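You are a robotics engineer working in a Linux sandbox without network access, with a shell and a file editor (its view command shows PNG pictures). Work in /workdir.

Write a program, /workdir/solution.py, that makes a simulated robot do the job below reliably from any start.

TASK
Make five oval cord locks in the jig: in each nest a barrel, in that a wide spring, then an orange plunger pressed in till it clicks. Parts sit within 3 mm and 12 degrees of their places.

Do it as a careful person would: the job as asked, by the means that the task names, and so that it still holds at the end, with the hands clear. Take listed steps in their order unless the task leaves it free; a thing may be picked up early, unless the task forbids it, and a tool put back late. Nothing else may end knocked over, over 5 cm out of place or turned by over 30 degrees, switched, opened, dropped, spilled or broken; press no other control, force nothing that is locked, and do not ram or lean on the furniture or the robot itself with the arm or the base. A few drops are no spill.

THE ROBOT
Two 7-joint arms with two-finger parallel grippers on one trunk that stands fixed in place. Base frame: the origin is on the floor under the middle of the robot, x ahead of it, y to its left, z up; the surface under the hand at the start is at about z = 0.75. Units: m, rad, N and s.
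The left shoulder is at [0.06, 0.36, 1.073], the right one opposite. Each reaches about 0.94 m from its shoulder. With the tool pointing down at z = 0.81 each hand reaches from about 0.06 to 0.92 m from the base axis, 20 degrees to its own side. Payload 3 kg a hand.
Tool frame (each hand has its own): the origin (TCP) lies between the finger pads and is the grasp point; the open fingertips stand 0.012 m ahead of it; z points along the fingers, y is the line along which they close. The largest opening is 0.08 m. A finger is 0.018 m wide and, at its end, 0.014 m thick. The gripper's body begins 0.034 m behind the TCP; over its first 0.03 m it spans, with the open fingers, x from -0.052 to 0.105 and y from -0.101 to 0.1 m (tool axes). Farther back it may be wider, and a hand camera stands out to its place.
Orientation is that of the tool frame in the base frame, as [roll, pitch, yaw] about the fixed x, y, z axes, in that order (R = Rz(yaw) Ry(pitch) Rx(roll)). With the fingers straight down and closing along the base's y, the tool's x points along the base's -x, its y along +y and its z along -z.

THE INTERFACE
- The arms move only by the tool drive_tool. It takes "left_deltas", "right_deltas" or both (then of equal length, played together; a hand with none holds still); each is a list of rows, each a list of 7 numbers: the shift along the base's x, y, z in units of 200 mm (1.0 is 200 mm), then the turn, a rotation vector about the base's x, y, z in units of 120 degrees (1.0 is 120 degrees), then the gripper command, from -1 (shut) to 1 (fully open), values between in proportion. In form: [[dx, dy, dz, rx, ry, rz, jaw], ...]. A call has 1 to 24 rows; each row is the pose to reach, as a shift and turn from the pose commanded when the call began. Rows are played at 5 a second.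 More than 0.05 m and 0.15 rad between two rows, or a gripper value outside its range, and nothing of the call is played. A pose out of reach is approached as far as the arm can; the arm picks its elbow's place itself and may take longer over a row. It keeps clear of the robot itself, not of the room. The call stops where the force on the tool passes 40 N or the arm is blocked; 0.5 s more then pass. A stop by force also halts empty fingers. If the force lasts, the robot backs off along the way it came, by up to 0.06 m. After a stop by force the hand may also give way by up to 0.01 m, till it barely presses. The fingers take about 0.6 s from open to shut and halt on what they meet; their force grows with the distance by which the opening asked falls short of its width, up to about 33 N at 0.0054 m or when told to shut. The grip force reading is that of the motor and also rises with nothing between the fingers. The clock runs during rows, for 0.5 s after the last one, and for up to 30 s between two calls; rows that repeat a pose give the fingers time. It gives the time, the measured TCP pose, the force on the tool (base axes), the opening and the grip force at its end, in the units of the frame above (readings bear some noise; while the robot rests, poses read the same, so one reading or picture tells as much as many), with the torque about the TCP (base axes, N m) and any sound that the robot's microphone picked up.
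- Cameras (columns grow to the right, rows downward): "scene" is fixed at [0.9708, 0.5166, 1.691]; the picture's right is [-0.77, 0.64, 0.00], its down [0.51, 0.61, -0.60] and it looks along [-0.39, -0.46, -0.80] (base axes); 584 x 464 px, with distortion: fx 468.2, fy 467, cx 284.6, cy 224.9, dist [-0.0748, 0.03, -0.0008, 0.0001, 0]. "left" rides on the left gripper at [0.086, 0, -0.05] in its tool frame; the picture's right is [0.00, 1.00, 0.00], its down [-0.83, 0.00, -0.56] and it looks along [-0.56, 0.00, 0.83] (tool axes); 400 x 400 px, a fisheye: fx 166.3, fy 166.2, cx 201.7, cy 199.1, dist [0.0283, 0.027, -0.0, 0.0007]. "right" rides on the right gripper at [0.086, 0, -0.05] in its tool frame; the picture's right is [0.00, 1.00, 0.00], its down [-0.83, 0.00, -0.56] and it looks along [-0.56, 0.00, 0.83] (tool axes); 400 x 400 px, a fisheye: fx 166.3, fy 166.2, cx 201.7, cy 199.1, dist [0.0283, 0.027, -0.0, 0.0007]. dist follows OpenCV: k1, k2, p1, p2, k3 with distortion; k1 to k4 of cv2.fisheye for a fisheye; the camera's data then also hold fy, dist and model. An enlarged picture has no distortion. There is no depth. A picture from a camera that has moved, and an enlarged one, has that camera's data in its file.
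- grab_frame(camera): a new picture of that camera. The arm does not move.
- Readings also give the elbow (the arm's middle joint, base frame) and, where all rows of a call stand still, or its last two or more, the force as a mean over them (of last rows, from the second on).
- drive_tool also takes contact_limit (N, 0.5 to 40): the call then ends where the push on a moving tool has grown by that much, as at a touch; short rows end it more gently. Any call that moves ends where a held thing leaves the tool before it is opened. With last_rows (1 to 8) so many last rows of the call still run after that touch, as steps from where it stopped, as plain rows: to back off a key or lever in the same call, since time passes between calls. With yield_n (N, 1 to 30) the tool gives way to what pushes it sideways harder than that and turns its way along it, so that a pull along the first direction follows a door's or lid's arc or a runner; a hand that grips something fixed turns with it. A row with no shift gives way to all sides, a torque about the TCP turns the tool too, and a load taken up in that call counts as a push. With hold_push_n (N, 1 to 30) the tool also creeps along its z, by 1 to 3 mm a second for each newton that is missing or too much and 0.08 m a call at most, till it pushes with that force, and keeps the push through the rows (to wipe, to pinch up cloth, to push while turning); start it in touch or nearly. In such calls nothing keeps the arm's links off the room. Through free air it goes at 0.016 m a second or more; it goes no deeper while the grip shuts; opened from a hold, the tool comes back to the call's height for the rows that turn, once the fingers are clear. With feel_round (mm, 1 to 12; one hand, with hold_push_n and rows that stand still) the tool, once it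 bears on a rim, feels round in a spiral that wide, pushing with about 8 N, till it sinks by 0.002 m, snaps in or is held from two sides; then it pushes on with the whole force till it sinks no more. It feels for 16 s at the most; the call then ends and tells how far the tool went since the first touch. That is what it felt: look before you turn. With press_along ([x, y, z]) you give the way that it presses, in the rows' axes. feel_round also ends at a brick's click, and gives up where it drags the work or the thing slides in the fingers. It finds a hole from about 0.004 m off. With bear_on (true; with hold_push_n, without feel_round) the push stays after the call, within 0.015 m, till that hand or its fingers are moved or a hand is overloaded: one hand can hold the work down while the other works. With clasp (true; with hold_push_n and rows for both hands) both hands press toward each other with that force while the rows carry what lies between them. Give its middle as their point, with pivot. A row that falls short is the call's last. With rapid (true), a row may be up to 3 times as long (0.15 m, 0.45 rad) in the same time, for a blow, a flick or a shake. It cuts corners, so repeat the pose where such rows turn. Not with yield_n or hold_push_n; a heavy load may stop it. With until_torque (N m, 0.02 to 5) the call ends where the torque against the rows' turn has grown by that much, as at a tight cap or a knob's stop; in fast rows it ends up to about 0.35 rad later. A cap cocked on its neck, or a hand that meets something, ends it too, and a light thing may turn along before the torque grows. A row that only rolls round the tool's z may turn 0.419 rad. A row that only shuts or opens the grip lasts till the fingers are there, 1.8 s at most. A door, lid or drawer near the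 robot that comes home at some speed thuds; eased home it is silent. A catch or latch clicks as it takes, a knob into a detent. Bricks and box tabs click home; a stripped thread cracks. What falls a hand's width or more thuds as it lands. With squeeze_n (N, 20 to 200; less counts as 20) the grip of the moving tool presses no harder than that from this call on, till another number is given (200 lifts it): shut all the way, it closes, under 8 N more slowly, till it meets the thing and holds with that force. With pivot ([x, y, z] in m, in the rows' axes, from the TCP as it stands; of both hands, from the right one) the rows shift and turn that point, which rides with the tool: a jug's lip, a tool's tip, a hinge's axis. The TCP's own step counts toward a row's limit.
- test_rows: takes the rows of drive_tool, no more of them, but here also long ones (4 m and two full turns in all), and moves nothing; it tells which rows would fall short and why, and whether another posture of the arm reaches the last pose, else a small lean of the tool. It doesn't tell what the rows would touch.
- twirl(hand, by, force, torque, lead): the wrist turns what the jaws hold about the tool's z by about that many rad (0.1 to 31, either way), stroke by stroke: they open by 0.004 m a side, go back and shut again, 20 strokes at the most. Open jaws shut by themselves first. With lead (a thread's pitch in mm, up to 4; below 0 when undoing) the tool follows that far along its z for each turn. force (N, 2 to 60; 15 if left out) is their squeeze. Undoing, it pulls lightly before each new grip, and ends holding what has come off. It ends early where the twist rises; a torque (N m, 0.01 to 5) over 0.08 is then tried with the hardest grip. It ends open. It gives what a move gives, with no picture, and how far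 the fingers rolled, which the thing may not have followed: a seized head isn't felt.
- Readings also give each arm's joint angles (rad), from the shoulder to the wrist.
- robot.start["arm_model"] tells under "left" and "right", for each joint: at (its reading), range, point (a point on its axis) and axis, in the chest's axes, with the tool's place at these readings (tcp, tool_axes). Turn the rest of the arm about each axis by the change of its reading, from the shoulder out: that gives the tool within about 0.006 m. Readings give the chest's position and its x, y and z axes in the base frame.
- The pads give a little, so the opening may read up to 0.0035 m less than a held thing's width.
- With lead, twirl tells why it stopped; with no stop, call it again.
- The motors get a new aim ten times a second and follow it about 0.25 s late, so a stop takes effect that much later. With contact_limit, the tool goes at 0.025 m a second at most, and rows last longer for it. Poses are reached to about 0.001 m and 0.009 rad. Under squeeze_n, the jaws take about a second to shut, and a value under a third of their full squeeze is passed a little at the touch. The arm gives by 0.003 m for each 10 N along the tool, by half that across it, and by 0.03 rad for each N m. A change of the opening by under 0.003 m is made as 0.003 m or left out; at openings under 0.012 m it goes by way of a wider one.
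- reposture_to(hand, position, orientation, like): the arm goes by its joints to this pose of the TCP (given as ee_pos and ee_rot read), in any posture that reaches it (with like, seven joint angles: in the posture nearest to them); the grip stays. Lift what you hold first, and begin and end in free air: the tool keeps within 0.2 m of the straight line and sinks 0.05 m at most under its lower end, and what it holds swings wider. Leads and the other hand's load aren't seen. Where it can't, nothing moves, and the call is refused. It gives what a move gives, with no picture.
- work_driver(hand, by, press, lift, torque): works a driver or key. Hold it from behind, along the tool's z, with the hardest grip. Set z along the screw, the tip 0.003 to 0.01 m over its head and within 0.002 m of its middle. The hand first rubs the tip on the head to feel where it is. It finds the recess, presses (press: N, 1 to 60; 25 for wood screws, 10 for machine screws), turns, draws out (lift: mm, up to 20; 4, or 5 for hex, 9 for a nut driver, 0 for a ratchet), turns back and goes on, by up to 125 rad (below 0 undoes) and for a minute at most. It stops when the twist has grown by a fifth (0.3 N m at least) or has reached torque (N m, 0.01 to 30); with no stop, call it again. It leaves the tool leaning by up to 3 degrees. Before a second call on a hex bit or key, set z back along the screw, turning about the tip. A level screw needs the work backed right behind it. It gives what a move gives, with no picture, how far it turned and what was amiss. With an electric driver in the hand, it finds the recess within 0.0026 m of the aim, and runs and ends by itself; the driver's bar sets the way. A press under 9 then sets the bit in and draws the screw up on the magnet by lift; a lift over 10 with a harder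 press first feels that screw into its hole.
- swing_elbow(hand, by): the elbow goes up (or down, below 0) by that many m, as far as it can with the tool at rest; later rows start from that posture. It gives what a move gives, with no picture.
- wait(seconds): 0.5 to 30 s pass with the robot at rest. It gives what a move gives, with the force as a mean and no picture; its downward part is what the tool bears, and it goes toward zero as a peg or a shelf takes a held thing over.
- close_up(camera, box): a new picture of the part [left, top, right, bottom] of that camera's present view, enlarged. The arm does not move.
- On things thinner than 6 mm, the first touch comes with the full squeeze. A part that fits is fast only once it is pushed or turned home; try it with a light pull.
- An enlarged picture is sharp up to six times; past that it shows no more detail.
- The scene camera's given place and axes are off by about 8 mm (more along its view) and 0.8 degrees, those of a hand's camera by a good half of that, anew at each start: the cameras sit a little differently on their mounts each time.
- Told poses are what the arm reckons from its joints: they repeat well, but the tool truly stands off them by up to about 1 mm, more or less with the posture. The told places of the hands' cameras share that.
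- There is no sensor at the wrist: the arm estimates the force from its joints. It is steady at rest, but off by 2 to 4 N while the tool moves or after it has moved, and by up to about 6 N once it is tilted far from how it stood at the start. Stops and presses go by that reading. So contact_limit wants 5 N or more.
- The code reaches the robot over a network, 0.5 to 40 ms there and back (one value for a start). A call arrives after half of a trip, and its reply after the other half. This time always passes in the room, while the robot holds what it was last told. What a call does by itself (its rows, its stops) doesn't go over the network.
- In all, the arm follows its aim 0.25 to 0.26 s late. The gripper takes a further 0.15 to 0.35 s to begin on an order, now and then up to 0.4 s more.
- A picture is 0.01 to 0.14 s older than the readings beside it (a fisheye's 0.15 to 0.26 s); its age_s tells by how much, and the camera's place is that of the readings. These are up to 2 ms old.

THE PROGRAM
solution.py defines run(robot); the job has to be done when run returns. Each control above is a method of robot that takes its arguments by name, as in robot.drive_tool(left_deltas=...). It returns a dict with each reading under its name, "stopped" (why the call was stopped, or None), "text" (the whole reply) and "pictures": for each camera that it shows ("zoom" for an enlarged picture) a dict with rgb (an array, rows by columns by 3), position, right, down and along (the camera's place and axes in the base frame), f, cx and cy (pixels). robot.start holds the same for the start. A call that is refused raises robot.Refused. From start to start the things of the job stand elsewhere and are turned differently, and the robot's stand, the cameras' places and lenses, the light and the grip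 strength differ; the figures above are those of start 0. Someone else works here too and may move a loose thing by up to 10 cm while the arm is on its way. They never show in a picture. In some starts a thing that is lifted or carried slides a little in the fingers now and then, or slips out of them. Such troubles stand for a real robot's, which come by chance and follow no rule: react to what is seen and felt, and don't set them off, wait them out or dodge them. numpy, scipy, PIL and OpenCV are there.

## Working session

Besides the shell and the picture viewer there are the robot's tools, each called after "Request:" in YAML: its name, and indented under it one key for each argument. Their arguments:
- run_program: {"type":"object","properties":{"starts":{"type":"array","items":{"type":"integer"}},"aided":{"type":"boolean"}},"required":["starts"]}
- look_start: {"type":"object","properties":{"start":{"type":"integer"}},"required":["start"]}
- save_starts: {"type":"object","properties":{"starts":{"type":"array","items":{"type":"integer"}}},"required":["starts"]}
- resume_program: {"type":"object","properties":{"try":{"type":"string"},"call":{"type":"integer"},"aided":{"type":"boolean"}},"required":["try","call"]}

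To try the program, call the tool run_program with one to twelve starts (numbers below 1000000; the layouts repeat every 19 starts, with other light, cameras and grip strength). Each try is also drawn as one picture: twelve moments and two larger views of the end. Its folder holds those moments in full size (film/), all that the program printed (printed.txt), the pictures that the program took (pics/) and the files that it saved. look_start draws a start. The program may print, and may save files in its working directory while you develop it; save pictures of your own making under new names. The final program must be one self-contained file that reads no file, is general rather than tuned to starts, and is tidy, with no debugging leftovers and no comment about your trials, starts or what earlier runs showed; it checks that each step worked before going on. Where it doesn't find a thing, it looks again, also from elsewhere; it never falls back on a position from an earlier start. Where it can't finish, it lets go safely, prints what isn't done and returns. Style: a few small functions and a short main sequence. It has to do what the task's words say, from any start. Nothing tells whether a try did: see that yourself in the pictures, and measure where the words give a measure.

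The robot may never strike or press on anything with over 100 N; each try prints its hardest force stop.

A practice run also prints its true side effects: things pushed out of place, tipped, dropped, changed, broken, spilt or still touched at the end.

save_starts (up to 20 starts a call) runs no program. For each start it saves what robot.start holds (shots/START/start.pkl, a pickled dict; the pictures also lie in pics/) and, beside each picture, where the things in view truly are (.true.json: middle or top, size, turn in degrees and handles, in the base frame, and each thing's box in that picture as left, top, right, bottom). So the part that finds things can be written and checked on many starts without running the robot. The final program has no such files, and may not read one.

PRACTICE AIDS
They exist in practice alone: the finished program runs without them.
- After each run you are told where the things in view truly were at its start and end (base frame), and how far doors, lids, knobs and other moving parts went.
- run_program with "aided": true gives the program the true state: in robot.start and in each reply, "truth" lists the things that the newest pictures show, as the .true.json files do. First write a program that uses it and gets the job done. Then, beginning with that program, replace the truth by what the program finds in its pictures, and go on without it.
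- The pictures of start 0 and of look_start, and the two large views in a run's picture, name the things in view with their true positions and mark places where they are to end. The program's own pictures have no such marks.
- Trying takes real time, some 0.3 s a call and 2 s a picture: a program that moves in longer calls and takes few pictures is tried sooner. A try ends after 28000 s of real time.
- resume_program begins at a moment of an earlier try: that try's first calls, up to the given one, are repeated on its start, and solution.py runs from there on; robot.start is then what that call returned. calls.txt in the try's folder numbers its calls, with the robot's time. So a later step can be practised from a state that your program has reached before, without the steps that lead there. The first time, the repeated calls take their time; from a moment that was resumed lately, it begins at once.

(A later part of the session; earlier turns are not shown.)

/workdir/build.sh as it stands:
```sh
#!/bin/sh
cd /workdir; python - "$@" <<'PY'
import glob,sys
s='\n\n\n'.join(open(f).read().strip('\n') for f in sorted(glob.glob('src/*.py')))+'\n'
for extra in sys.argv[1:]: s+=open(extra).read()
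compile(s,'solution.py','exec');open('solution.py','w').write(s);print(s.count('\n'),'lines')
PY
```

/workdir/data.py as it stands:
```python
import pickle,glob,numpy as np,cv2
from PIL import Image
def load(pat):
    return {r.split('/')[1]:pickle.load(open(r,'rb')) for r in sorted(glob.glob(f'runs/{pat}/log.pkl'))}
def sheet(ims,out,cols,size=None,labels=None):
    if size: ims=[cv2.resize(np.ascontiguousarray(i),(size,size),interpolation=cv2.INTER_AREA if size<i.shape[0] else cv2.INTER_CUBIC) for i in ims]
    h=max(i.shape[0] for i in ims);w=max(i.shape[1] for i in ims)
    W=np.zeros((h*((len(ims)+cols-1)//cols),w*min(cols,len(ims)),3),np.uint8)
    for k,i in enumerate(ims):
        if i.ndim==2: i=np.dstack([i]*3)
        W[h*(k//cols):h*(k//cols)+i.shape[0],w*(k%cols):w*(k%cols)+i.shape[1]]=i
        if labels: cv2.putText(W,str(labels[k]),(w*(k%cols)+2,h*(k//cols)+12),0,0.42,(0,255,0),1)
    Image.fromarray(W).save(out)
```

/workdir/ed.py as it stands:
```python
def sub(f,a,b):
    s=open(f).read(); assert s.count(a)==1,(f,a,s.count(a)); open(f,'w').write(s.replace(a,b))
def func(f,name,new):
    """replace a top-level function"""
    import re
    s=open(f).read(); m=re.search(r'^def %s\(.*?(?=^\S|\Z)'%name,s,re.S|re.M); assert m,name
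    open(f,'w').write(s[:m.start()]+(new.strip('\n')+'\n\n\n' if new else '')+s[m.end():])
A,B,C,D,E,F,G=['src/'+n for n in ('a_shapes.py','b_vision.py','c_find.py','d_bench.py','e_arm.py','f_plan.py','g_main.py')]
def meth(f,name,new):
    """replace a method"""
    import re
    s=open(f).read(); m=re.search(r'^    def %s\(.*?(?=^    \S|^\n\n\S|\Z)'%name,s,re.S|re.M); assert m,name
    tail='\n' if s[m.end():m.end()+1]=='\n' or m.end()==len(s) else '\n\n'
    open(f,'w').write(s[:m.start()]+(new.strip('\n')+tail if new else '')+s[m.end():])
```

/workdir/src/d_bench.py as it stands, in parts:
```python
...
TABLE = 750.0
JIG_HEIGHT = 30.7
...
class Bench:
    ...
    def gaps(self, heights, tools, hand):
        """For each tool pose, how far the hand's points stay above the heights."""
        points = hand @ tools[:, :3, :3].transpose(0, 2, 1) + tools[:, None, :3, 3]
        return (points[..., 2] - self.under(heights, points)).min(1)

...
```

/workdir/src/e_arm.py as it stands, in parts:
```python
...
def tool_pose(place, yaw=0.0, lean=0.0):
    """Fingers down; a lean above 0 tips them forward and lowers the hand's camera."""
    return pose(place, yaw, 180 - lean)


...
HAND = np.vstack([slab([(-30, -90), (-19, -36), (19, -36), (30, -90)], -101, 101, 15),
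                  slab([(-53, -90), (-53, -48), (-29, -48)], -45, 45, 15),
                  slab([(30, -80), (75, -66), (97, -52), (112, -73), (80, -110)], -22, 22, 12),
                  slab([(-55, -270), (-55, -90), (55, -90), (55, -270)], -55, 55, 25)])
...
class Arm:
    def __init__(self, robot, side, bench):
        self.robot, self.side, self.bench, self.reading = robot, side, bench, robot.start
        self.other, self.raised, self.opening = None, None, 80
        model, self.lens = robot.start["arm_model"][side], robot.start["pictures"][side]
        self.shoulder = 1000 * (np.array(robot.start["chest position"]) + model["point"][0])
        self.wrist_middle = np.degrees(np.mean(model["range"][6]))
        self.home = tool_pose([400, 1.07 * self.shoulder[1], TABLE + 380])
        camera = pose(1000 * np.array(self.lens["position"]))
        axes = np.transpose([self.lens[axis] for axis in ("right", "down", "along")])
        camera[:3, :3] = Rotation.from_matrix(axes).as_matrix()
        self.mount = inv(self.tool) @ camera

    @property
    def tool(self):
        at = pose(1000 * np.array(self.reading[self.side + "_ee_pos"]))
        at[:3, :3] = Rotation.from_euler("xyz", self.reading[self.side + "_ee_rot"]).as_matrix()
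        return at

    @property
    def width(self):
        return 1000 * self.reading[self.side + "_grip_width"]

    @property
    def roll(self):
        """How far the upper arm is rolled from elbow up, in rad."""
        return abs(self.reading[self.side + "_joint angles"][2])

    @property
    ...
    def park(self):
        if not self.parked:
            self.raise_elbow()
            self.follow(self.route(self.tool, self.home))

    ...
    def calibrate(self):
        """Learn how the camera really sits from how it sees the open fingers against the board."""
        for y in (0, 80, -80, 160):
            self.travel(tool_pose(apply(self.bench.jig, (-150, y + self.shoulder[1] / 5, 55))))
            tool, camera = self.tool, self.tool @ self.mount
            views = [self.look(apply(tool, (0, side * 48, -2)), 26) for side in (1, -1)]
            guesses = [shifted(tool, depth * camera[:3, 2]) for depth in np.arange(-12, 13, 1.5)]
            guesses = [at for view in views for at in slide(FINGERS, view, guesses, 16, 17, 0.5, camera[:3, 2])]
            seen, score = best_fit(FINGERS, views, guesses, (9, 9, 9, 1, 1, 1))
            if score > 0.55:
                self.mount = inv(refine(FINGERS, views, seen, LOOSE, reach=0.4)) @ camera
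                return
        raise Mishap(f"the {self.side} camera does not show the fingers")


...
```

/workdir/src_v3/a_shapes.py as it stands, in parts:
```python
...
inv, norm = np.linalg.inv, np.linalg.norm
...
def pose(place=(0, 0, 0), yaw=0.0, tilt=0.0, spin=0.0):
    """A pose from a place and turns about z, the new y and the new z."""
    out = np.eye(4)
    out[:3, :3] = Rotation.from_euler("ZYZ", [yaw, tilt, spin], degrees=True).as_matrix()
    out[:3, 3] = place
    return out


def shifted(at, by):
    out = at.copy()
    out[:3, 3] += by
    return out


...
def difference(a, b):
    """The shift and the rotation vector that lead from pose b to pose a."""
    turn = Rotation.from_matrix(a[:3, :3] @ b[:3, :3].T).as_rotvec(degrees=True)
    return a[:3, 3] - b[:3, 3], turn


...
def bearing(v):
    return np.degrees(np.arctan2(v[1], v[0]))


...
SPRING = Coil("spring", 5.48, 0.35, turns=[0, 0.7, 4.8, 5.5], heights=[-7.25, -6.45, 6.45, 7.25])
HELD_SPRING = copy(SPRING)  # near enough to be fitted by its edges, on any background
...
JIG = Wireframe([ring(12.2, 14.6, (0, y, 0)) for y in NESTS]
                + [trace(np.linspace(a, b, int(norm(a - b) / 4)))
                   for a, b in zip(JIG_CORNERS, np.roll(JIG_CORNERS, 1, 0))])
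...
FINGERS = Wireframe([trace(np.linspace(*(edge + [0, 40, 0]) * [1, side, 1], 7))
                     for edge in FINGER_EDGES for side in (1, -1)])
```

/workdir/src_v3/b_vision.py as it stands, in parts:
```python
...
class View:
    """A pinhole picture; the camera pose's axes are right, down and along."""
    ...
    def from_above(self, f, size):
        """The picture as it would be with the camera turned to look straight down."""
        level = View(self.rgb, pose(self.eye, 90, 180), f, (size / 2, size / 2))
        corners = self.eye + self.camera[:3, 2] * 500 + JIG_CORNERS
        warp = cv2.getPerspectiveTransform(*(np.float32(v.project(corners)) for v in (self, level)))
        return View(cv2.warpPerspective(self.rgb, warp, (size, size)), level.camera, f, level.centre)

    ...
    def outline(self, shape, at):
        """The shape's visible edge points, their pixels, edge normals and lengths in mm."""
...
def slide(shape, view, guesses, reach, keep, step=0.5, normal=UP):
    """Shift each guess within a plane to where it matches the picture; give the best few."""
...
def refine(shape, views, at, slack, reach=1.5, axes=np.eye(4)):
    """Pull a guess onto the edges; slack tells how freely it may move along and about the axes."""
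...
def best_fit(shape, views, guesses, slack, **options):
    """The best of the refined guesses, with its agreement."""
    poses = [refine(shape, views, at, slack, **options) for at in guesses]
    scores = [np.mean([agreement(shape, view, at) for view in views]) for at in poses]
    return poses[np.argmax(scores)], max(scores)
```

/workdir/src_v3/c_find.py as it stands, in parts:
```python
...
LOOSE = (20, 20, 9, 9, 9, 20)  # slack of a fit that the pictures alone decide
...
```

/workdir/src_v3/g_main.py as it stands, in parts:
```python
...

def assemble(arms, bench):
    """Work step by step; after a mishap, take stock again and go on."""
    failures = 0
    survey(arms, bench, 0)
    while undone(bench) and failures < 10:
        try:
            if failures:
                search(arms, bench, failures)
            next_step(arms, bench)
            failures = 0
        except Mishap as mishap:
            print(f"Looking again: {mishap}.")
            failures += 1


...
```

```bash
cd /workdir && awk '$1>940' runs/016_start16/log.txt | grep -v ' fit #.*\(insert\|see_\)' | cut -c1-200 | head -120; grep SURVEY runs/016_start12/log.txt runs/016_start0/log.txt| cut -c1-500
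```

```text
 945.9    REPOSTURE
 956.5   fit #133 inspect PLUNGER 0.85 [ 655.3 -189.4  766.9] yaw -138 tilt 85 err [0.3 0.6 0.9] yaw 0 tilt 0
 956.5 PLAN plunger (655,-189) tilt 85 cpu 0.8 None
 956.5 PLAN plunger (655,-189) tilt 85 cpu 1.3 right yaw 28 lean 20 -> [484.6 -20.1 767.6] yaw -90 tilt 85 yaw 76 lean 14 held [-3.9 -0.3 10.5]
 970.5    REPOSTURE
 970.5 MISHAP the right hand did not arrive (out of reach)
1067.0 SURVEY cpu 58 b0.46(647,-29) p0.83(593,-92) p0.80(662,-140) p0.80(656,-190) p0.77(520,-181) p0.72(562,65) s0.47(606,135) s0.44(601,-38) s0.44(601,196) s0.41(577,394) s0.40(406,27)
1125.3   fit #155 inspect PLUNGER 0.84 [ 519.  -181.1  766.6] yaw -108 tilt 85 err [-0.  -0.1  0.6] yaw 0 tilt 0
1125.3 PLAN plunger (519,-181) tilt 85 cpu 1.3 right yaw 163 lean -30 -> [635.6 -11.5 805.9] yaw 89 tilt 0 yaw 8 lean 56 held [ 4.4 -0.  13.1]
1135.9   fit #156 pick/carry PLUNGER 0.88 [ 518.4 -181.1  766.5] yaw -108 tilt 85 err [-0.6 -0.1  0.5] yaw -0 tilt -0
1139.0   lower left 0.5
1140.9   grip 0.0 -> 18.8 [ 0.4  0.4 -0.1  2.4 -1.9  0.3 -0.7]
1158.3   lower left -0.2
1160.0   grip 24.8 -> 24.8 [ 1.1  0.9 -0.4  2.1  0.6 -0.6  0.2]
1179.1    STOP stopped in row 19 (right hand): the force on the tool changed by as much as was asked; the commanded pose now  [[1.5, 0.6, 4.0]]
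1179.1     heard: snap
1179.1   lower left 18.5
1191.0   fit #163 inspect PLUNGER 0.79 [ 660.6 -140.9  766.3] yaw -9 tilt 85 err [0.6 0.1 0.3] yaw 1 tilt 0
1191.0 PLAN plunger (661,-141) tilt 85 cpu 0.8 None
1191.0 PLAN plunger (661,-141) tilt 85 cpu 1.6 None
1191.0 MISHAP no grip on the plunger is free
1226.1    REPOSTURE
1296.4 SURVEY cpu 54 b0.50(612,-30) b0.48(647,-29) p0.82(593,-92) p0.80(656,-190) p0.79(662,-140) p0.73(560,65) s0.44(600,195) s0.43(606,135) s0.41(406,27)
1349.7   fit #183 inspect PLUNGER 0.80 [593.3 -90.8 766.7] yaw -7 tilt 85 err [0.3 0.2 0.7] yaw 0 tilt 0
1349.7 PLAN plunger (593,-91) tilt 85 cpu 1.0 None
1349.7 PLAN plunger (593,-91) tilt 85 cpu 1.3 right yaw 174 lean -10 -> [484.6 -20.1 767.8] yaw -91 tilt 85 yaw 90 lean -10 held [ 4.9 -0.1  8.7]
1361.6   fit #184 pick/carry PLUNGER 0.89 [593.1 -90.7 766.8] yaw -7 tilt 85 err [0.1 0.3 0.8] yaw 0 tilt 0
1364.7   lower left 0.1
1366.6   grip 0.0 -> 27.4 [ 0.7  0.6 -0.2  2.1 -0.   0.3 -2.5]
1375.7   lower left 0.5
1377.4   grip 33.4 -> 33.3 [ 1.2  0.6 -0.5  2.1  0.2  0.6 -1. ]
1388.9   fit #186 inspect PLUNGER 0.71 [485.2 -20.8 766.9] yaw -90 tilt 85 err [0.2 0.2 0.9] yaw 1 tilt -0
1388.9 PLAN plunger (485,-21) tilt 85 cpu 1.2 right yaw -180 lean -50 -> [636.5  34.2 805.6] yaw 90 tilt 0 yaw 9 lean 35 held [ 0.1 -0.  13.4]
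1399.7   fit #187 pick/carry PLUNGER 0.90 [484.8 -20.7 766.7] yaw -91 tilt 84 err [-0.2  0.3  0.7] yaw 0 tilt -1
1402.8   lower left -0.3
1404.7   grip 0.0 -> 19.1 [ 2.   1.4 -1.2  2.4 -0.8 -0.5 -0.8]
1422.1   lower left 0.5
1423.9   grip 25.1 -> 25.1 [ 1.3  0.9 -0.6  1.9  0.8  0.   0. ]
1442.2    STOP stopped in row 19 (right hand): the force on the tool changed by as much as was asked; the commanded pose now  [[0.7, -1.5, 2.9]]
1442.2     heard: snap
1442.2   lower left 18.5
1462.3   fit #194 inspect PLUNGER 0.75 [560.8  65.2 766.4] yaw -133 tilt 85 err [ 0.8 -0.8  0.4] yaw -0 tilt 0
1468.4 PLAN plunger (561,65) tilt 85 cpu 1.2 right yaw 136 lean -40 -> [635.7  79.1 806.4] yaw 91 tilt 0 yaw -8 lean 45 held [ 2.4  0.  14.3]
1478.2   fit #195 pick/carry PLUNGER 0.88 [559.5  66.2 766.5] yaw -133 tilt 85 err [-0.5  0.2  0.5] yaw -0 tilt 0
1481.2   lower left 0.1
1483.2   grip 0.0 -> 18.8 [ 1.3  0.9 -0.5  1.7 -0.4  0.8 -1.1]
1499.9   lower left 0.3
1501.9   grip 24.8 -> 24.8 [ 1.6  1.3 -1.   1.8  0.8  0.2  0.7]
1521.7    STOP stopped in row 21 (right hand): the force on the tool changed by as much as was asked; the commanded pose now  [[2.1, 0.1, 1.7]]
1521.7     heard: snap
1521.7   lower left 18.7
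1534.2   fit #202 inspect PLUNGER 0.83 [ 655.2 -189.4  767. ] yaw -138 tilt 85 err [0.2 0.6 1. ] yaw -0 tilt 0
1534.2 PLAN plunger (655,-189) tilt 85 cpu 1.0 None
1534.2 PLAN plunger (655,-189) tilt 85 cpu 1.4 right yaw 28 lean 20 -> [484.7  -0.1 767.6] yaw -90 tilt 85 yaw 76 lean 14 held [-3.9 -0.3 10.5]
1542.1   fit #203 pick/carry PLUNGER 0.88 [ 655.8 -189.7  766.9] yaw -138 tilt 85 err [0.8 0.3 0.9] yaw -0 tilt 0
1545.1   lower left 0.1
1547.1   grip 0.0 -> 29.0 [ 0.7  0.7 -0.4  2.   1.3  0.2 -1.2]
1559.1    STOP stopped in row 12 (right hand): the force on the tool changed by as much as was asked; the commanded pose now  [[2.5, -0.7, -0.6]]
1559.1   lower left 3.0
1560.8   grip 32.7 -> 32.7 [ 1.   0.6 -0.2  2.2  1.   0.3 -1.4]
1572.0   fit #205 inspect PLUNGER 0.82 [488.    5.2 766.7] yaw -108 tilt 85 err [-0.   0.2  0.7] yaw -0 tilt 0
1572.0 PLAN plunger (488,5) tilt 85 cpu 1.2 right yaw 161 lean -30 -> [636.4 125.9 806. ] yaw 90 tilt 0 yaw -8 lean 55 held [ 4.4  0.  13.2]
1582.3   fit #206 pick/carry PLUNGER 0.86 [487.6   5.2 766.7] yaw -108 tilt 85 err [-0.4  0.2  0.7] yaw -0 tilt -0
1585.4   lower left -0.1
1587.4   grip 0.0 -> 18.8 [ 1.5  0.7 -0.7  2.3 -0.4  0.1 -1.5]
1605.0   lower left 0.8
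1606.9   grip 24.8 -> 24.8 [ 1.7  1.5 -1.1  1.6  0.7  0.3  0.9]
1626.2    STOP stopped in row 21 (right hand): the force on the tool changed by as much as was asked; the commanded pose now  [[2.1, 1.0, 3.1]]
1626.2     heard: snap
1626.2   lower left 18.5
1637.9   fit #213 inspect PLUNGER 0.74 [ 660.4 -140.6  767.2] yaw -9 tilt 85 err [0.4 0.4 1.2] yaw 1 tilt 0
1637.9 PLAN plunger (660,-141) tilt 85 cpu 1.0 None
1647.0 PLAN plunger (660,-141) tilt 85 cpu 1.2 left yaw -9 lean 30 -> [484.7  -0.1 767.8] yaw -91 tilt 85 yaw -90 lean 30 held [0.4 0.1 9.7]
1654.4   fit #214 pick/carry PLUNGER 0.84 [ 661.1 -141.3  767.1] yaw -10 tilt 85 err [ 1.1 -0.3  1.1] yaw -0 tilt -0
1657.5   lower left -0.4
1659.4   grip 0.0 -> 27.4 [ 0.4  1.   0.3  1.4 -1.2  0.5  1.4]
1670.6   lower left 0.5
1672.3   grip 33.4 -> 33.3 [-0.4  1.   0.8  2.2 -1.2  0.2 -0.3]
1685.7   fit #216 inspect PLUNGER 0.82 [484.8  -0.2 767.4] yaw -91 tilt 85 err [ 0.8 -0.2  1.4] yaw -0 tilt 0
1701.3    REPOSTURE
1701.3 PLAN plunger (485,-0) tilt 85 cpu 1.3 right yaw 180 lean -40 -> [636.6 171.8 806. ] yaw 90 tilt 0 yaw 8 lean 45 held [ 2.4  0.  13.3]
1710.5   fit #217 pick/carry PLUNGER 0.86 [483.8   0.2 767.2] yaw -91 tilt 85 err [-0.2  0.2  1.2] yaw 0 tilt 0
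1713.6   lower left -0.1
1715.3   grip 0.0 -> 19.1 [ 0.8  0.5 -0.   2.2 -1.9  0.5 -0.6]
1733.1   lower left -0.4
1735.1   grip 25.1 -> 25.1 [ 1.4  1.1 -0.8  1.6  0.3  0.1  0.8]
1767.6    STOP stopped in row 15 (left hand): the force on the tool changed by as much as was asked; the commanded pose now l [[-0.8, 0.2, 3.0]]
1767.6     heard: snap
1767.6   lower left 19.0
runs/016_start12/log.txt: 153.6 SURVEY cpu 75 b0.76(641,-141) b0.71(615,-190) b0.71(726,-119) b0.44(852,164) p0.81(625,-366) p0.78(651,-68) p0.75(693,-274) p0.75(585,-267) p0.69(763,-293) s0.73(741,151) s0.70(658,18) s0.68(706,270) s0.64(639,-13) s0.61(824,114)
runs/016_start12/log.txt: 566.0 SURVEY cpu 69 b0.55(578,-85) p0.82(650,-69) p0.81(763,-294) p0.80(625,-367) p0.78(693,-274) p0.75(585,-267) p0.49(634,-62) s0.77(741,151) s0.63(706,270) s0.63(639,-13) s0.60(656,20) s0.55(819,115) s0.43(757,-17) s0.42(751,45) s0.42(942,11) s0.42(749,-184)
runs/016_start0/log.txt: 140.8 SURVEY cpu 66 b0.74(533,20) b0.73(657,219) b0.68(581,220) b0.65(600,282) b0.63(480,-123) b0.47(676,135) b0.41(450,412) b0.41(675,-4) p0.81(498,-262) p0.77(653,-237) p0.77(692,-193) p0.70(545,-259) p0.69(595,-216) s0.76(527,114) s0.68(655,254) s0.66(576,60) s0.65(723,228) s0.64(585,336)
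runs/016_start0/log.txt: 411.5 SURVEY cpu 65 b0.66(678,222) b0.58(600,282) p0.81(498,-262) p0.78(692,-194) p0.73(544,-259) p0.72(654,-237) p0.66(594,-219) s0.70(655,253) s0.65(527,114) s0.65(574,60) s0.59(583,337) s0.50(724,227) s0.46(655,81) s0.42(458,34)
runs/016_start0/log.txt: 819.2 SURVEY cpu 83 p0.80(498,-262) p0.80(653,-237) p0.80(693,-194) p0.65(595,-216) p0.65(546,-259) s0.70(655,253) s0.70(526,114) s0.60(584,337) s0.48(724,228) s0.41(714,-89)
```

```bash
cd /workdir && ./build.sh && awk 'length>110{print FILENAME":"FNR": "$0}' src/*.py; python -m pyflakes solution.py 2>&1 | head; python - <<'E'
import ast,re
s=open('solution.py').read()
t=ast.parse(s)
names=[n.name for n in ast.walk(t) if isinstance(n,(ast.FunctionDef,ast.ClassDef))]+[a.asname or a.name for n in ast.walk(t) if isinstance(n,(ast.Import,ast.ImportFrom)) for a in n.names]+re.findall(r'^([A-Z_]+) =',s,re.M)
print([n for n in names if len(re.findall(r'\b%s\b'%n,s))<2])
print(sorted([(n.end_lineno-n.lineno+1,n.name) for n in ast.walk(t) if isinstance(n,ast.FunctionDef)])[-8:],len(names))
E
```

```text
1199 lines
src/e_arm.py:209:             guesses = [at for view in views for at in slide(FINGERS, view, guesses, 16, 17, 0.5, camera[:3, 2])]
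src/g_main.py:134:     shape, depths, slack = (HELD_SPRING, [0], (9, 9, 0.1, 9, 9, 20)) if shape is SPRING else (shape, (0, -4, 4), LOOSE)
python3.13: No module named pyflakes
['run']
[(17, 'inspect'), (17, 'press'), (17, 'refine'), (18, 'fit'), (18, 'pick'), (18, 'set_down_goals'), (19, 'edges'), (33, 'plan')] 172
```

```bash
cd /workdir && python - <<'E'
from ed import *
sub(E,'''            guesses = [shifted(tool, depth * camera[:3, 2]) for depth in np.arange(-12, 13, 1.5)]
            guesses = [at for view in views for at in slide(FINGERS, view, guesses, 16, 17, 0.5, camera[:3, 2])]
''','''            along = camera[:3, 2]
            guesses = [shifted(tool, depth * along) for depth in np.arange(-12, 13, 1.5)]
            guesses = [at for view in views for at in slide(FINGERS, view, guesses, 16, 17, 0.5, along)]
''')
sub(G,'''    shape, depths, slack = (HELD_SPRING, [0], (9, 9, 0.1, 9, 9, 20)) if shape is SPRING else (shape, (0, -4, 4), LOOSE)
''','''    depths, slack = (0, -4, 4), LOOSE
    if shape is SPRING:
        shape, depths, slack = HELD_SPRING, [0], (9, 9, 0.1, 9, 9, 20)
''')
sub(G,'''        assemble(arms, bench)
        for arm in arms:
            arm.park()
    except (Mishap, robot.Refused) as mishap:
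        print(f"Stopped: {mishap}.")
''','''        assemble(arms, bench)
    except (Mishap, robot.Refused) as mishap:
        print(f"Stopped: {mishap}.")
    for arm in arms:
        with suppress(Mishap, robot.Refused):
            arm.park()
''')
sub(E,'''        self.home = tool_pose([400, 1.07 * self.shoulder[1], TABLE + 380])
''','')
sub(E,'''    @property
    def parked(self):''','''    @property
    def home(self):
        """Where the hand waits: as far to its own side as the furniture allows."""
        tools = np.array([tool_pose((400, k * self.shoulder[1], TABLE + 380)) for k in (1.07, 0.93, 0.8)])
        return tools[np.argmax(self.bench.gaps(self.bench.floor, tools, HAND * [1, 1.3, 1]) > 0)]

    @property
    def parked(self):''')
E
./build.sh; awk 'length>110{print FILENAME":"FNR": "$0}' src/*.py
```

```text
1208 lines
```

Request:
run_program:
  starts: [38,54,52,55,46,50]

```text
start 38: the program ran to its end; ended at 1395 s after 603 calls; force stops 0; side effects: none; picture: runs/019_start38/film.png
truly, at the start (base frame, m): oval barrel middle [0.656, 0.218, 0.775], turned 25.0 degrees; oval barrel middle [0.533, 0.02, 0.773], turned -158.0 degrees; wide spring middle [0.576, 0.06, 0.766], turned 131.0 degrees; oval barrel middle [0.58, 0.22, 0.775], turned -50.0 degrees; wide spring middle [0.585, 0.337, 0.766], turned -128.0 degrees; oval barrel middle [0.599, 0.282, 0.775], turned -89.0 degrees; wide spring middle [0.655, 0.254, 0.768], turned -149.0 degrees; oval barrel middle [0.48, -0.122, 0.76], turned 81.0 degrees; wide spring middle [0.528, 0.113, 0.766], turned -102.0 degrees; oval plunger middle [0.592, -0.216, 0.766], turned -11.0 degrees; oval plunger middle [0.544, -0.259, 0.766], turned 39.0 degrees; oval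 plunger middle [0.692, -0.193, 0.766], turned 57.0 degrees; oval plunger middle [0.498, -0.262, 0.759], turned -16.0 degrees; oval plunger middle [0.653, -0.237, 0.766], turned -164.0 degrees; nest jig middle [0.685, 0.03, 0.77], turned -90.0 degrees; cord lock board middle [0.625, 0.03, 0.759], turned -90.0 degrees
truly, at the end (base frame, m): oval barrel middle [0.686, 0.031, 0.785], turned -89.0 degrees; oval barrel middle [0.685, -0.016, 0.785], turned 90.0 degrees; wide spring middle [0.685, -0.062, 0.781], turned 21.0 degrees; oval barrel middle [0.686, 0.122, 0.785], turned -90.0 degrees; wide spring middle [0.685, 0.122, 0.781], turned 110.0 degrees; oval barrel middle [0.686, 0.076, 0.785], turned -90.0 degrees; oval barrel middle [0.686, -0.062, 0.785], turned -90.0 degrees; wide spring middle [0.685, -0.017, 0.781], turned 137.0 degrees; oval plunger middle [0.686, 0.031, 0.803], turned 92.0 degrees; oval plunger middle [0.685, -0.016, 0.803], turned 92.0 degrees; oval plunger middle [0.686, 0.076, 0.803], turned 91.0 degrees; oval plunger middle [0.686, -0.062, 0.803], turned 90.0 degrees; oval plunger middle [0.686, 0.122, 0.803], turned -91.0 degrees; tall cupboard left door middle [0.358, -0.751, 0.956], turned to 0.0 degrees (shut 0.0, open 100.0)
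truly, parts that move: tall cupboard left door turns from 0 (shut) to 100 (open) degrees: 0 at the start, 0 to 0 on the way, 0 at the end
Looking again: the right hand did not arrive (stopped in row 8 (right hand): the held thing left the tool; the commanded pose is now the measured one).
All five cord locks are made.

start 54: the program ran to its end; ended at 2462 s after 795 calls; force stops 0; side effects: none; picture: runs/019_start54/film.png
truly, at the start (base frame, m): oval barrel middle [0.475, 0.18, 0.773], turned 101.0 degrees; wide spring middle [0.552, 0.305, 0.768], turned 160.0 degrees; oval barrel middle [0.425, -0.152, 0.76], turned 89.0 degrees; wide spring middle [0.582, 0.108, 0.766], turned -145.0 degrees; oval barrel middle [0.491, 0.267, 0.773], turned -68.0 degrees; wide spring middle [0.547, 0.419, 0.757], turned -85.0 degrees; oval barrel middle [0.425, -0.076, 0.76], turned 97.0 degrees; wide spring middle [0.448, 0.313, 0.756], turned -92.0 degrees; oval barrel middle [0.526, 0.13, 0.773], turned -162.0 degrees; wide spring middle [0.521, 0.086, 0.766], turned 60.0 degrees; oval plunger middle [0.593, -0.091, 0.766], turned -7.0 degrees; oval plunger middle [0.655, -0.19, 0.766], turned -138.0 degrees; oval plunger middle [0.56, 0.066, 0.766], turned -133.0 degrees; oval plunger middle [0.66, -0.141, 0.766], turned -10.0 degrees; oval plunger middle [0.519, -0.181, 0.766], turned -108.0 degrees; cord lock leaflet middle [0.715, -0.39, 0.883], turned -165.0 degrees
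truly, at the end (base frame, m): oval barrel middle [0.476, 0.18, 0.773], turned 101.0 degrees; oval barrel middle [0.499, -0.004, 0.769], turned 91.0 degrees; oval barrel middle [0.49, 0.266, 0.773], turned -51.0 degrees; oval barrel middle [0.479, -0.083, 0.769], turned 91.0 degrees; wide spring middle [0.448, 0.313, 0.756], turned -92.0 degrees; oval barrel middle [0.527, 0.13, 0.773], turned -161.0 degrees; oval plunger middle [0.593, -0.091, 0.766], turned -7.0 degrees; oval plunger middle [0.655, -0.19, 0.766], turned -138.0 degrees; oval plunger middle [0.56, 0.066, 0.766], turned -133.0 degrees; oval plunger middle [0.66, -0.141, 0.766], turned -10.0 degrees; oval plunger middle [0.519, -0.181, 0.766], turned -108.0 degrees; tall cupboard left door middle [0.308, -0.701, 0.956], turned to 0.0 degrees (shut 0.0, open 100.0); cord lock leaflet middle [0.715, -0.39, 0.883], turned -165.0 degrees
truly, parts that move: tall cupboard left door turns from 0 (shut) to 100 (open) degrees: 0 at the start, 0 to 0 on the way, 0 at the end
Looking again: no grip on the barrel is free.
Looking again: no grip on the barrel is free.
Looking again: the nest does not look as it should.
Looking again: the nest does not look as it should.
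Looking again: the nest does not look as it should.
Looking again: no grip on the barrel is free.
Looking again: no grip on the barrel is free.
Looking again: the nest does not look as it should.
Looking again: the nest does not look as it should.
Looking again: the nest does not look as it should.
Not done: nest 1 lacks its barrel, nest 2 lacks its barrel, nest 3 lacks its barrel, nest 4 lacks its barrel, nest 5 lacks its barrel

start 52: the program ran to its end; ended at 1179 s after 526 calls; force stops 0; side effects: none; picture: runs/019_start52/film.png
truly, at the start (base frame, m): oval barrel middle [0.729, 0.26, 0.775], turned 134.0 degrees; wide spring middle [0.614, 0.086, 0.766], turned 71.0 degrees; oval barrel middle [0.594, 0.046, 0.773], turned -83.0 degrees; wide spring middle [0.678, 0.283, 0.768], turned -175.0 degrees; oval barrel middle [0.784, 0.243, 0.773], turned 163.0 degrees; wide spring middle [0.675, 0.392, 0.757], turned -30.0 degrees; oval barrel middle [0.654, -0.156, 0.773], turned 73.0 degrees; wide spring middle [0.551, 0.18, 0.757], turned -91.0 degrees; oval barrel middle [0.593, -0.109, 0.773], turned -36.0 degrees; wide spring middle [0.599, 0.289, 0.766], turned 172.0 degrees; oval plunger middle [0.646, -0.076, 0.766], turned 73.0 degrees; oval plunger middle [0.567, -0.069, 0.766], turned 3.0 degrees; oval plunger middle [0.672, 0.029, 0.766], turned -15.0 degrees; oval plunger middle [0.663, -0.232, 0.766], turned 146.0 degrees; oval plunger middle [0.548, -0.001, 0.757], turned -166.0 degrees; cord lock leaflet middle [0.798, -0.441, 0.883], turned -166.0 degrees
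truly, at the end (base frame, m): oval barrel middle [0.736, 0.121, 0.785], turned 90.0 degrees; oval barrel middle [0.736, 0.029, 0.785], turned -89.0 degrees; wide spring middle [0.735, 0.076, 0.781], turned 72.0 degrees; oval barrel middle [0.735, 0.076, 0.785], turned 91.0 degrees; oval barrel middle [0.736, -0.062, 0.785], turned 90.0 degrees; oval barrel middle [0.735, -0.016, 0.785], turned -90.0 degrees; wide spring middle [0.736, 0.122, 0.781], turned -160.0 degrees; oval plunger middle [0.735, -0.016, 0.803], turned 91.0 degrees; oval plunger middle [0.736, 0.029, 0.803], turned 91.0 degrees; oval plunger middle [0.736, 0.121, 0.803], turned 90.0 degrees; oval plunger middle [0.736, -0.062, 0.803], turned 91.0 degrees; oval plunger middle [0.735, 0.076, 0.803], turned 91.0 degrees; tall cupboard left door middle [0.408, -0.751, 0.956], turned to 0.0 degrees (shut 0.0, open 100.0)
truly, parts that move: tall cupboard left door turns from 0 (shut) to 100 (open) degrees: 0 at the start, 0 to 0 on the way, 0 at the end
All five cord locks are made.

start 55: the program ran to its end; ended at 1262 s after 550 calls; force stops 0; side effects: none; picture: runs/019_start55/film.png
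truly, at the start (base frame, m): oval barrel middle [0.565, 0.138, 0.773], turned -43.0 degrees; wide spring middle [0.584, 0.069, 0.766], turned 174.0 degrees; oval barrel middle [0.635, -0.15, 0.773], turned 169.0 degrees; wide spring middle [0.649, 0.158, 0.766], turned 156.0 degrees; oval barrel middle [0.674, 0.095, 0.773], turned 94.0 degrees; wide spring middle [0.609, 0.308, 0.766], turned -102.0 degrees; oval barrel middle [0.528, -0.217, 0.76], turned -74.0 degrees; wide spring middle [0.57, 0.178, 0.766], turned 70.0 degrees; oval barrel middle [0.605, -0.076, 0.773], turned -56.0 degrees; wide spring middle [0.577, -0.021, 0.766], turned -166.0 degrees; oval plunger middle [0.698, -0.271, 0.766], turned 177.0 degrees; oval plunger middle [0.589, -0.14, 0.766], turned -24.0 degrees; oval plunger middle [0.627, 0.012, 0.766], turned -60.0 degrees; oval plunger middle [0.738, -0.154, 0.766], turned 17.0 degrees; oval plunger middle [0.588, -0.26, 0.766], turned -139.0 degrees; cord lock board middle [0.675, 0.03, 0.759], turned -90.0 degrees
truly, at the end (base frame, m): oval barrel middle [0.735, -0.016, 0.785], turned -90.0 degrees; oval barrel middle [0.735, 0.031, 0.785], turned 90.0 degrees; oval barrel middle [0.736, 0.076, 0.785], turned 90.0 degrees; wide spring middle [0.736, 0.121, 0.781], turned -74.0 degrees; oval barrel middle [0.736, -0.062, 0.785], turned 91.0 degrees; oval barrel middle [0.735, 0.121, 0.785], turned -90.0 degrees; wide spring middle [0.737, -0.062, 0.781], turned 77.0 degrees; oval plunger middle [0.736, -0.062, 0.803], turned 88.0 degrees; oval plunger middle [0.736, 0.076, 0.803], turned 91.0 degrees; oval plunger middle [0.735, 0.121, 0.803], turned 86.0 degrees; oval plunger middle [0.735, 0.031, 0.803], turned 89.0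 degrees; oval plunger middle [0.735, -0.016, 0.803], turned 91.0 degrees; tall cupboard left door middle [0.408, -0.751, 0.956], turned to 0.0 degrees (shut 0.0, open 100.0)
truly, parts that move: tall cupboard left door turns from 0 (shut) to 100 (open) degrees: 0 at the start, 0 to 0 on the way, 0 at the end
Looking again: the right hand did not arrive (out of reach).
All five cord locks are made.

start 46: the program ran to its end; ended at 1535 s after 636 calls; force stops 0; side effects: none; picture: runs/019_start46/film.png
truly, at the start (base frame, m): oval barrel middle [0.497, -0.054, 0.773], turned 48.0 degrees; wide spring middle [0.684, 0.146, 0.766], turned -12.0 degrees; oval barrel middle [0.502, 0.031, 0.773], turned -24.0 degrees; wide spring middle [0.654, 0.032, 0.766], turned 129.0 degrees; oval barrel middle [0.594, 0.124, 0.775], turned 83.0 degrees; wide spring middle [0.645, 0.197, 0.766], turned 30.0 degrees; oval barrel middle [0.6, -0.275, 0.773], turned 90.0 degrees; wide spring middle [0.564, -0.122, 0.766], turned -98.0 degrees; oval barrel middle [0.549, -0.373, 0.773], turned 148.0 degrees; wide spring middle [0.462, -0.199, 0.766], turned -32.0 degrees; oval plunger middle [0.549, -0.222, 0.766], turned 24.0 degrees; oval plunger middle [0.555, -0.414, 0.766], turned 102.0 degrees; oval plunger middle [0.442, -0.318, 0.759], turned 46.0 degrees; oval plunger middle [0.555, -0.178, 0.766], turned 29.0 degrees; oval plunger middle [0.49, -0.362, 0.766], turned 158.0 degrees; cord lock board middle [0.575, -0.12, 0.759], turned -90.0 degrees
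truly, at the end (base frame, m): oval barrel middle [0.636, -0.027, 0.785], turned -90.0 degrees; wide spring middle [0.635, -0.073, 0.781], turned -86.0 degrees; oval barrel middle [0.636, -0.165, 0.785], turned -90.0 degrees; oval barrel middle [0.636, -0.074, 0.785], turned 90.0 degrees; wide spring middle [0.635, -0.027, 0.781], turned -65.0 degrees; oval barrel middle [0.635, -0.119, 0.785], turned 91.0 degrees; oval barrel middle [0.636, -0.212, 0.785], turned 90.0 degrees; oval plunger middle [0.635, -0.119, 0.803], turned 90.0 degrees; oval plunger middle [0.636, -0.027, 0.803], turned 92.0 degrees; oval plunger middle [0.636, -0.212, 0.803], turned 90.0 degrees; oval plunger middle [0.636, -0.074, 0.803], turned 93.0 degrees; oval plunger middle [0.636, -0.165, 0.803], turned 95.0 degrees
Looking again: the right hand did not arrive (out of reach).
Looking again: the plunger has moved.
All five cord locks are made.

start 50: the program ran to its end; ended at 1439 s after 612 calls; force stops 0; side effects: none; picture: runs/019_start50/film.png
truly, at the start (base frame, m): oval barrel middle [0.578, -0.084, 0.762], turned -83.0 degrees; wide spring middle [0.823, 0.114, 0.766], turned -154.0 degrees; oval barrel middle [0.861, 0.167, 0.76], turned 96.0 degrees; wide spring middle [0.659, 0.017, 0.766], turned -156.0 degrees; oval barrel middle [0.726, -0.118, 0.773], turned -41.0 degrees; wide spring middle [0.706, 0.27, 0.757], turned -134.0 degrees; oval barrel middle [0.616, -0.189, 0.773], turned 38.0 degrees; wide spring middle [0.741, 0.151, 0.768], turned 35.0 degrees; oval barrel middle [0.641, -0.14, 0.773], turned -49.0 degrees; wide spring middle [0.639, -0.012, 0.766], turned -97.0 degrees; oval plunger middle [0.694, -0.274, 0.766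], turned 59.0 degrees; oval plunger middle [0.763, -0.293, 0.766], turned 36.0 degrees; oval plunger middle [0.65, -0.068, 0.766], turned 53.0 degrees; oval plunger middle [0.625, -0.366, 0.766], turned 172.0 degrees; oval plunger middle [0.585, -0.267, 0.757], turned 14.0 degrees; cord lock barrel middle [0.836, 0.302, 0.758], turned -149.0 degrees
truly, at the end (base frame, m): oval barrel middle [0.785, -0.024, 0.785], turned -90.0 degrees; oval barrel middle [0.785, 0.021, 0.785], turned 90.0 degrees; wide spring middle [0.786, -0.115, 0.781], turned -171.0 degrees; oval barrel middle [0.786, -0.07, 0.785], turned -89.0 degrees; wide spring middle [0.786, -0.07, 0.781], turned -151.0 degrees; oval barrel middle [0.786, -0.163, 0.785], turned -89.0 degrees; oval barrel middle [0.786, -0.115, 0.785], turned -90.0 degrees; wide spring middle [0.785, -0.162, 0.781], turned -107.0 degrees; oval plunger middle [0.785, -0.024, 0.803], turned 91.0 degrees; oval plunger middle [0.785, 0.021, 0.803], turned -90.0 degrees; oval plunger middle [0.786, -0.07, 0.803], turned 93.0 degrees; oval plunger middle [0.786, -0.163, 0.803], turned 89.0 degrees; oval plunger middle [0.786, -0.115, 0.803], turned -91.0 degrees
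Looking again: no barrel is in sight.
Looking again: the plunger is not where it was seen.
All five cord locks are made.
```

```bash
cd /workdir; ls runs/019_start54/pics | head -30 | tr '\n' ' '; cat runs/019_start54/pics/$(ls runs/019_start54/pics | grep zoom.json | head -1) | tr -d ' \n'; cat > mz.py <<'E'
import sys,glob,cv2,numpy as np
fs=sorted(glob.glob(f'runs/{sys.argv[1]}/pics/*zoom*.png'))
idx=list(eval(sys.argv[2]));cols=int(sys.argv[3]) if len(sys.argv)>3 else 4;sz=int(sys.argv[4]) if len(sys.argv)>4 else 320
ims=[]
for i in idx:
    im=cv2.resize(cv2.imread(fs[i]),(sz,sz),interpolation=cv2.INTER_AREA);cv2.putText(im,str(i),(4,16),0,.55,(0,255,0),2);ims.append(im)
ims+=[0*ims[0]]*(-len(ims)%cols)
cv2.imwrite('pics/a.png',np.vstack([np.hstack(ims[k:k+cols]) for k in range(0,len(ims),cols)]));print(len(fs))
E
python mz.py 019_start54 "range(12)"
```

```text
000_left.json 000_left.png 000_right.json 000_right.png 000_scene.json 000_scene.png 004_zoom.json 004_zoom.png 006_zoom.json 006_zoom.png 009_zoom.json 009_zoom.png 011_zoom.json 011_zoom.png 012_zoom.json 012_zoom.png 015_zoom.json 015_zoom.png 017_zoom.json 017_zoom.png 021_zoom.json 021_zoom.png 022_zoom.json 022_zoom.png 025_zoom.json 025_zoom.png 027_zoom.json 027_zoom.png 030_zoom.json 030_zoom.png {"position":[0.5144,-0.0006,1.0999],"right":[0.0013,1.0,-0.0003],"down":[0.8261,-0.0009,0.5636],"along":[0.5636,-0.0009,-0.8261],"f":93.2,"cx":199.8,"cy":199.8,"age_s":0.179}285
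```

View /workdir/pics/a.png

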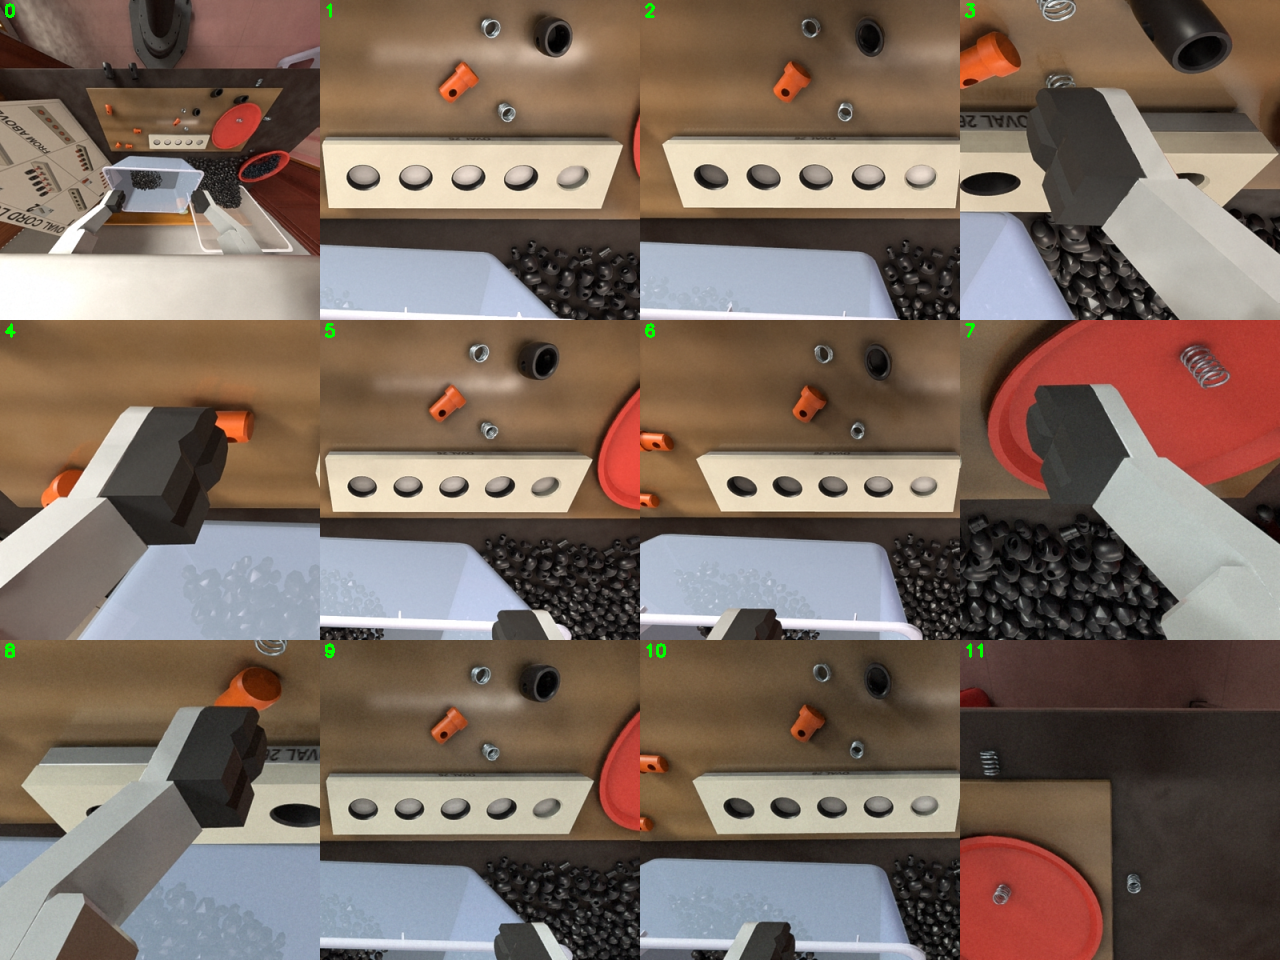

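```bash
cd /workdir && cat sv.py | head -30; cat > rp.py <<'E'
"""replay the set-up of a clean run from its saved pictures"""
import sys,glob,json
exec('\n'.join(open(f).read() for f in sorted(glob.glob('src/*.py'))))
np.set_printoptions(precision=2,suppress=True,linewidth=160)
run_=sys.argv[1];fs=sorted(glob.glob(f'runs/{run_}/pics/*zoom*.png'))
def cam(f):
    j=json.load(open(f[:-3]+'json'));c=pose(1000*np.array(j['position']));c[:3,:3]=Rotation.from_matrix(np.transpose([j[a] for a in('right','down','along')])).as_matrix();return c,j
def view(i,fix=np.eye(4)):
    c,j=cam(fs[i]);return View(cv2.imread(fs[i])[...,::-1].copy(),c@fix,j['f'],(j['cx'],j['cy']))
M=np.eye(4);M[:3,:3]=Rotation.from_matrix(np.transpose([[0,1,0],[-.8261,0,-.5636],[-.5636,0,.8261]])).as_matrix();M[:3,3]=86,0,-50
def draw(v,shape,at,k=2):
    im=cv2.resize(v.rgb[...,::-1],None,fx=k,fy=k,interpolation=cv2.INTER_CUBIC)
    for p in v.outline(shape,at)[1]: cv2.circle(im,tuple(np.int32((p+.5)*k).tolist()),1,(0,255,0),-1)
    return im
if __name__=='__main__':
    wide=view(0).from_above(200,640)
    middle = wide.eye * [1, 1, 0] + [150, 0, TABLE + JIG_HEIGHT]
    guesses = slide(JIG, wide, [pose(middle, yaw) for yaw in range(-88, 90, 4)], 250, 3, 4)
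    jig, score = best_fit(JIG, [wide], guesses, (90, 90, 0.1, 0.01, 0.01, 90), reach=8);print(jig[:3,3],score)
    def mj(views,jig):
        guesses = slide(JIG, views[0], [jig], 20, 1, 1)
        j,s=best_fit(JIG, views, guesses, (90, 90, 9, 0.01, 0.01, 90), reach=6);print('jig',guesses[0][:3,3],j[:3,3],bearing(j[:3,0]),s);ims.append(draw(views[0],JIG,j));return j
    ims=[]
    jig=mj([view(1),view(2)],jig)
    for k in (3,7):
        views=[view(k),view(k+1)];camera=views[0].camera;tool=camera@inv(M);along=camera[:3,2]
        guesses = [shifted(tool, depth * along) for depth in np.arange(-12, 13, 1.5)]
        guesses = [at for view in views for at in slide(FINGERS, view, guesses, 16, 17, 0.5, along)]
        seen, score = best_fit(FINGERS, views, guesses, (9, 9, 9, 1, 1, 1));seen=refine(FINGERS, views, seen, LOOSE, reach=0.4)
        fix=inv(M)@inv(seen)@camera;print('cal',score,*difference(fix,np.eye(4)))
        ims.append(draw(views[0],FINGERS,seen))
        mj([view(k+2,fix),view(k+3,fix)],jig)
    ims.append(0*ims[0]);cv2.imwrite('pics/a.png',cv2.resize(np.vstack([np.hstack(ims[:3]),np.hstack(ims[3:])]),None,fx=.66,fy=.66,interpolation=cv2.INTER_AREA))
E
python rp.py 019_start54
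```

```text
# usage: sv.py run "idx" [cols] [size] [nofit]
import sys,glob,pickle
from data import *
for f in sorted(glob.glob('src/*.py')): exec(compile(open(f).read(),f,'exec'))
np.set_printoptions(precision=2,suppress=True,linewidth=190)
def getlog(run): return pickle.load(open(glob.glob(f'runs/{run}/log.pkl')[0],'rb'))
def mk(e): return View(cv2.imdecode(e['jpg'],1),e['camera'],e['f'],e['centre'])
def draw(e,size=400,fits=None):
    v=mk(e);sc=size/400;im=cv2.resize((255*(v.rgb/255)**.75).astype(np.uint8),(size,size),interpolation=cv2.INTER_AREA if sc<1 else cv2.INTER_CUBIC)
    for n,at,s in (e['fits'] if fits is None else fits):
        for u in (v.outline(eval(n),at)[1]+.5)*sc-.5:
            if np.all(abs(u)<5000): cv2.circle(im,tuple(np.rint(u*4).astype(int)),2,(0,255,0) if 'BARREL' in n else (255,0,255) if 'SPRING' in n else (0,255,255),-1,cv2.LINE_AA,2)
    return im
if __name__=='__main__':
    L=getlog(sys.argv[1]);a=sys.argv[2]
    I=[i for i,e in enumerate(L) if a in e['tag']] if a[0].isalpha() and not a.startswith('range') else list(eval(a))
    cols=int(sys.argv[3]) if len(sys.argv)>3 else 5;size=int(sys.argv[4]) if len(sys.argv)>4 else 300
    sheet([draw(L[i],size,[] if len(sys.argv)>5 else None) for i in I],'pics/a.png',cols,labels=['%d %s %s'%(i,L[i]['tag'],'%.2f'%L[i]['fits'][-1][2] if L[i]['fits'] else '') for i in I])
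[637.29  77.47 780.72] 0.487291220710035
jig [638.09  81.18 780.72] [632.56  77.57 792.4 ] -0.16674706696387653 0.8847418708688644
cal 0.8378918589875508 [ 2.85 -2.57 10.62] [ 0.32 -0.35  0.01]
jig [628.18  75.42 792.4 ] [634.78  78.4  781.17] -0.24017497386861011 0.8893746961705453
cal 0.8543117848415821 [-2.21 -1.29  0.08] [0.02 0.17 0.21]
jig [629.08  74.77 792.4 ] [625.64  75.13 797.12] 0.028162575936957524 0.46219778380447873
```

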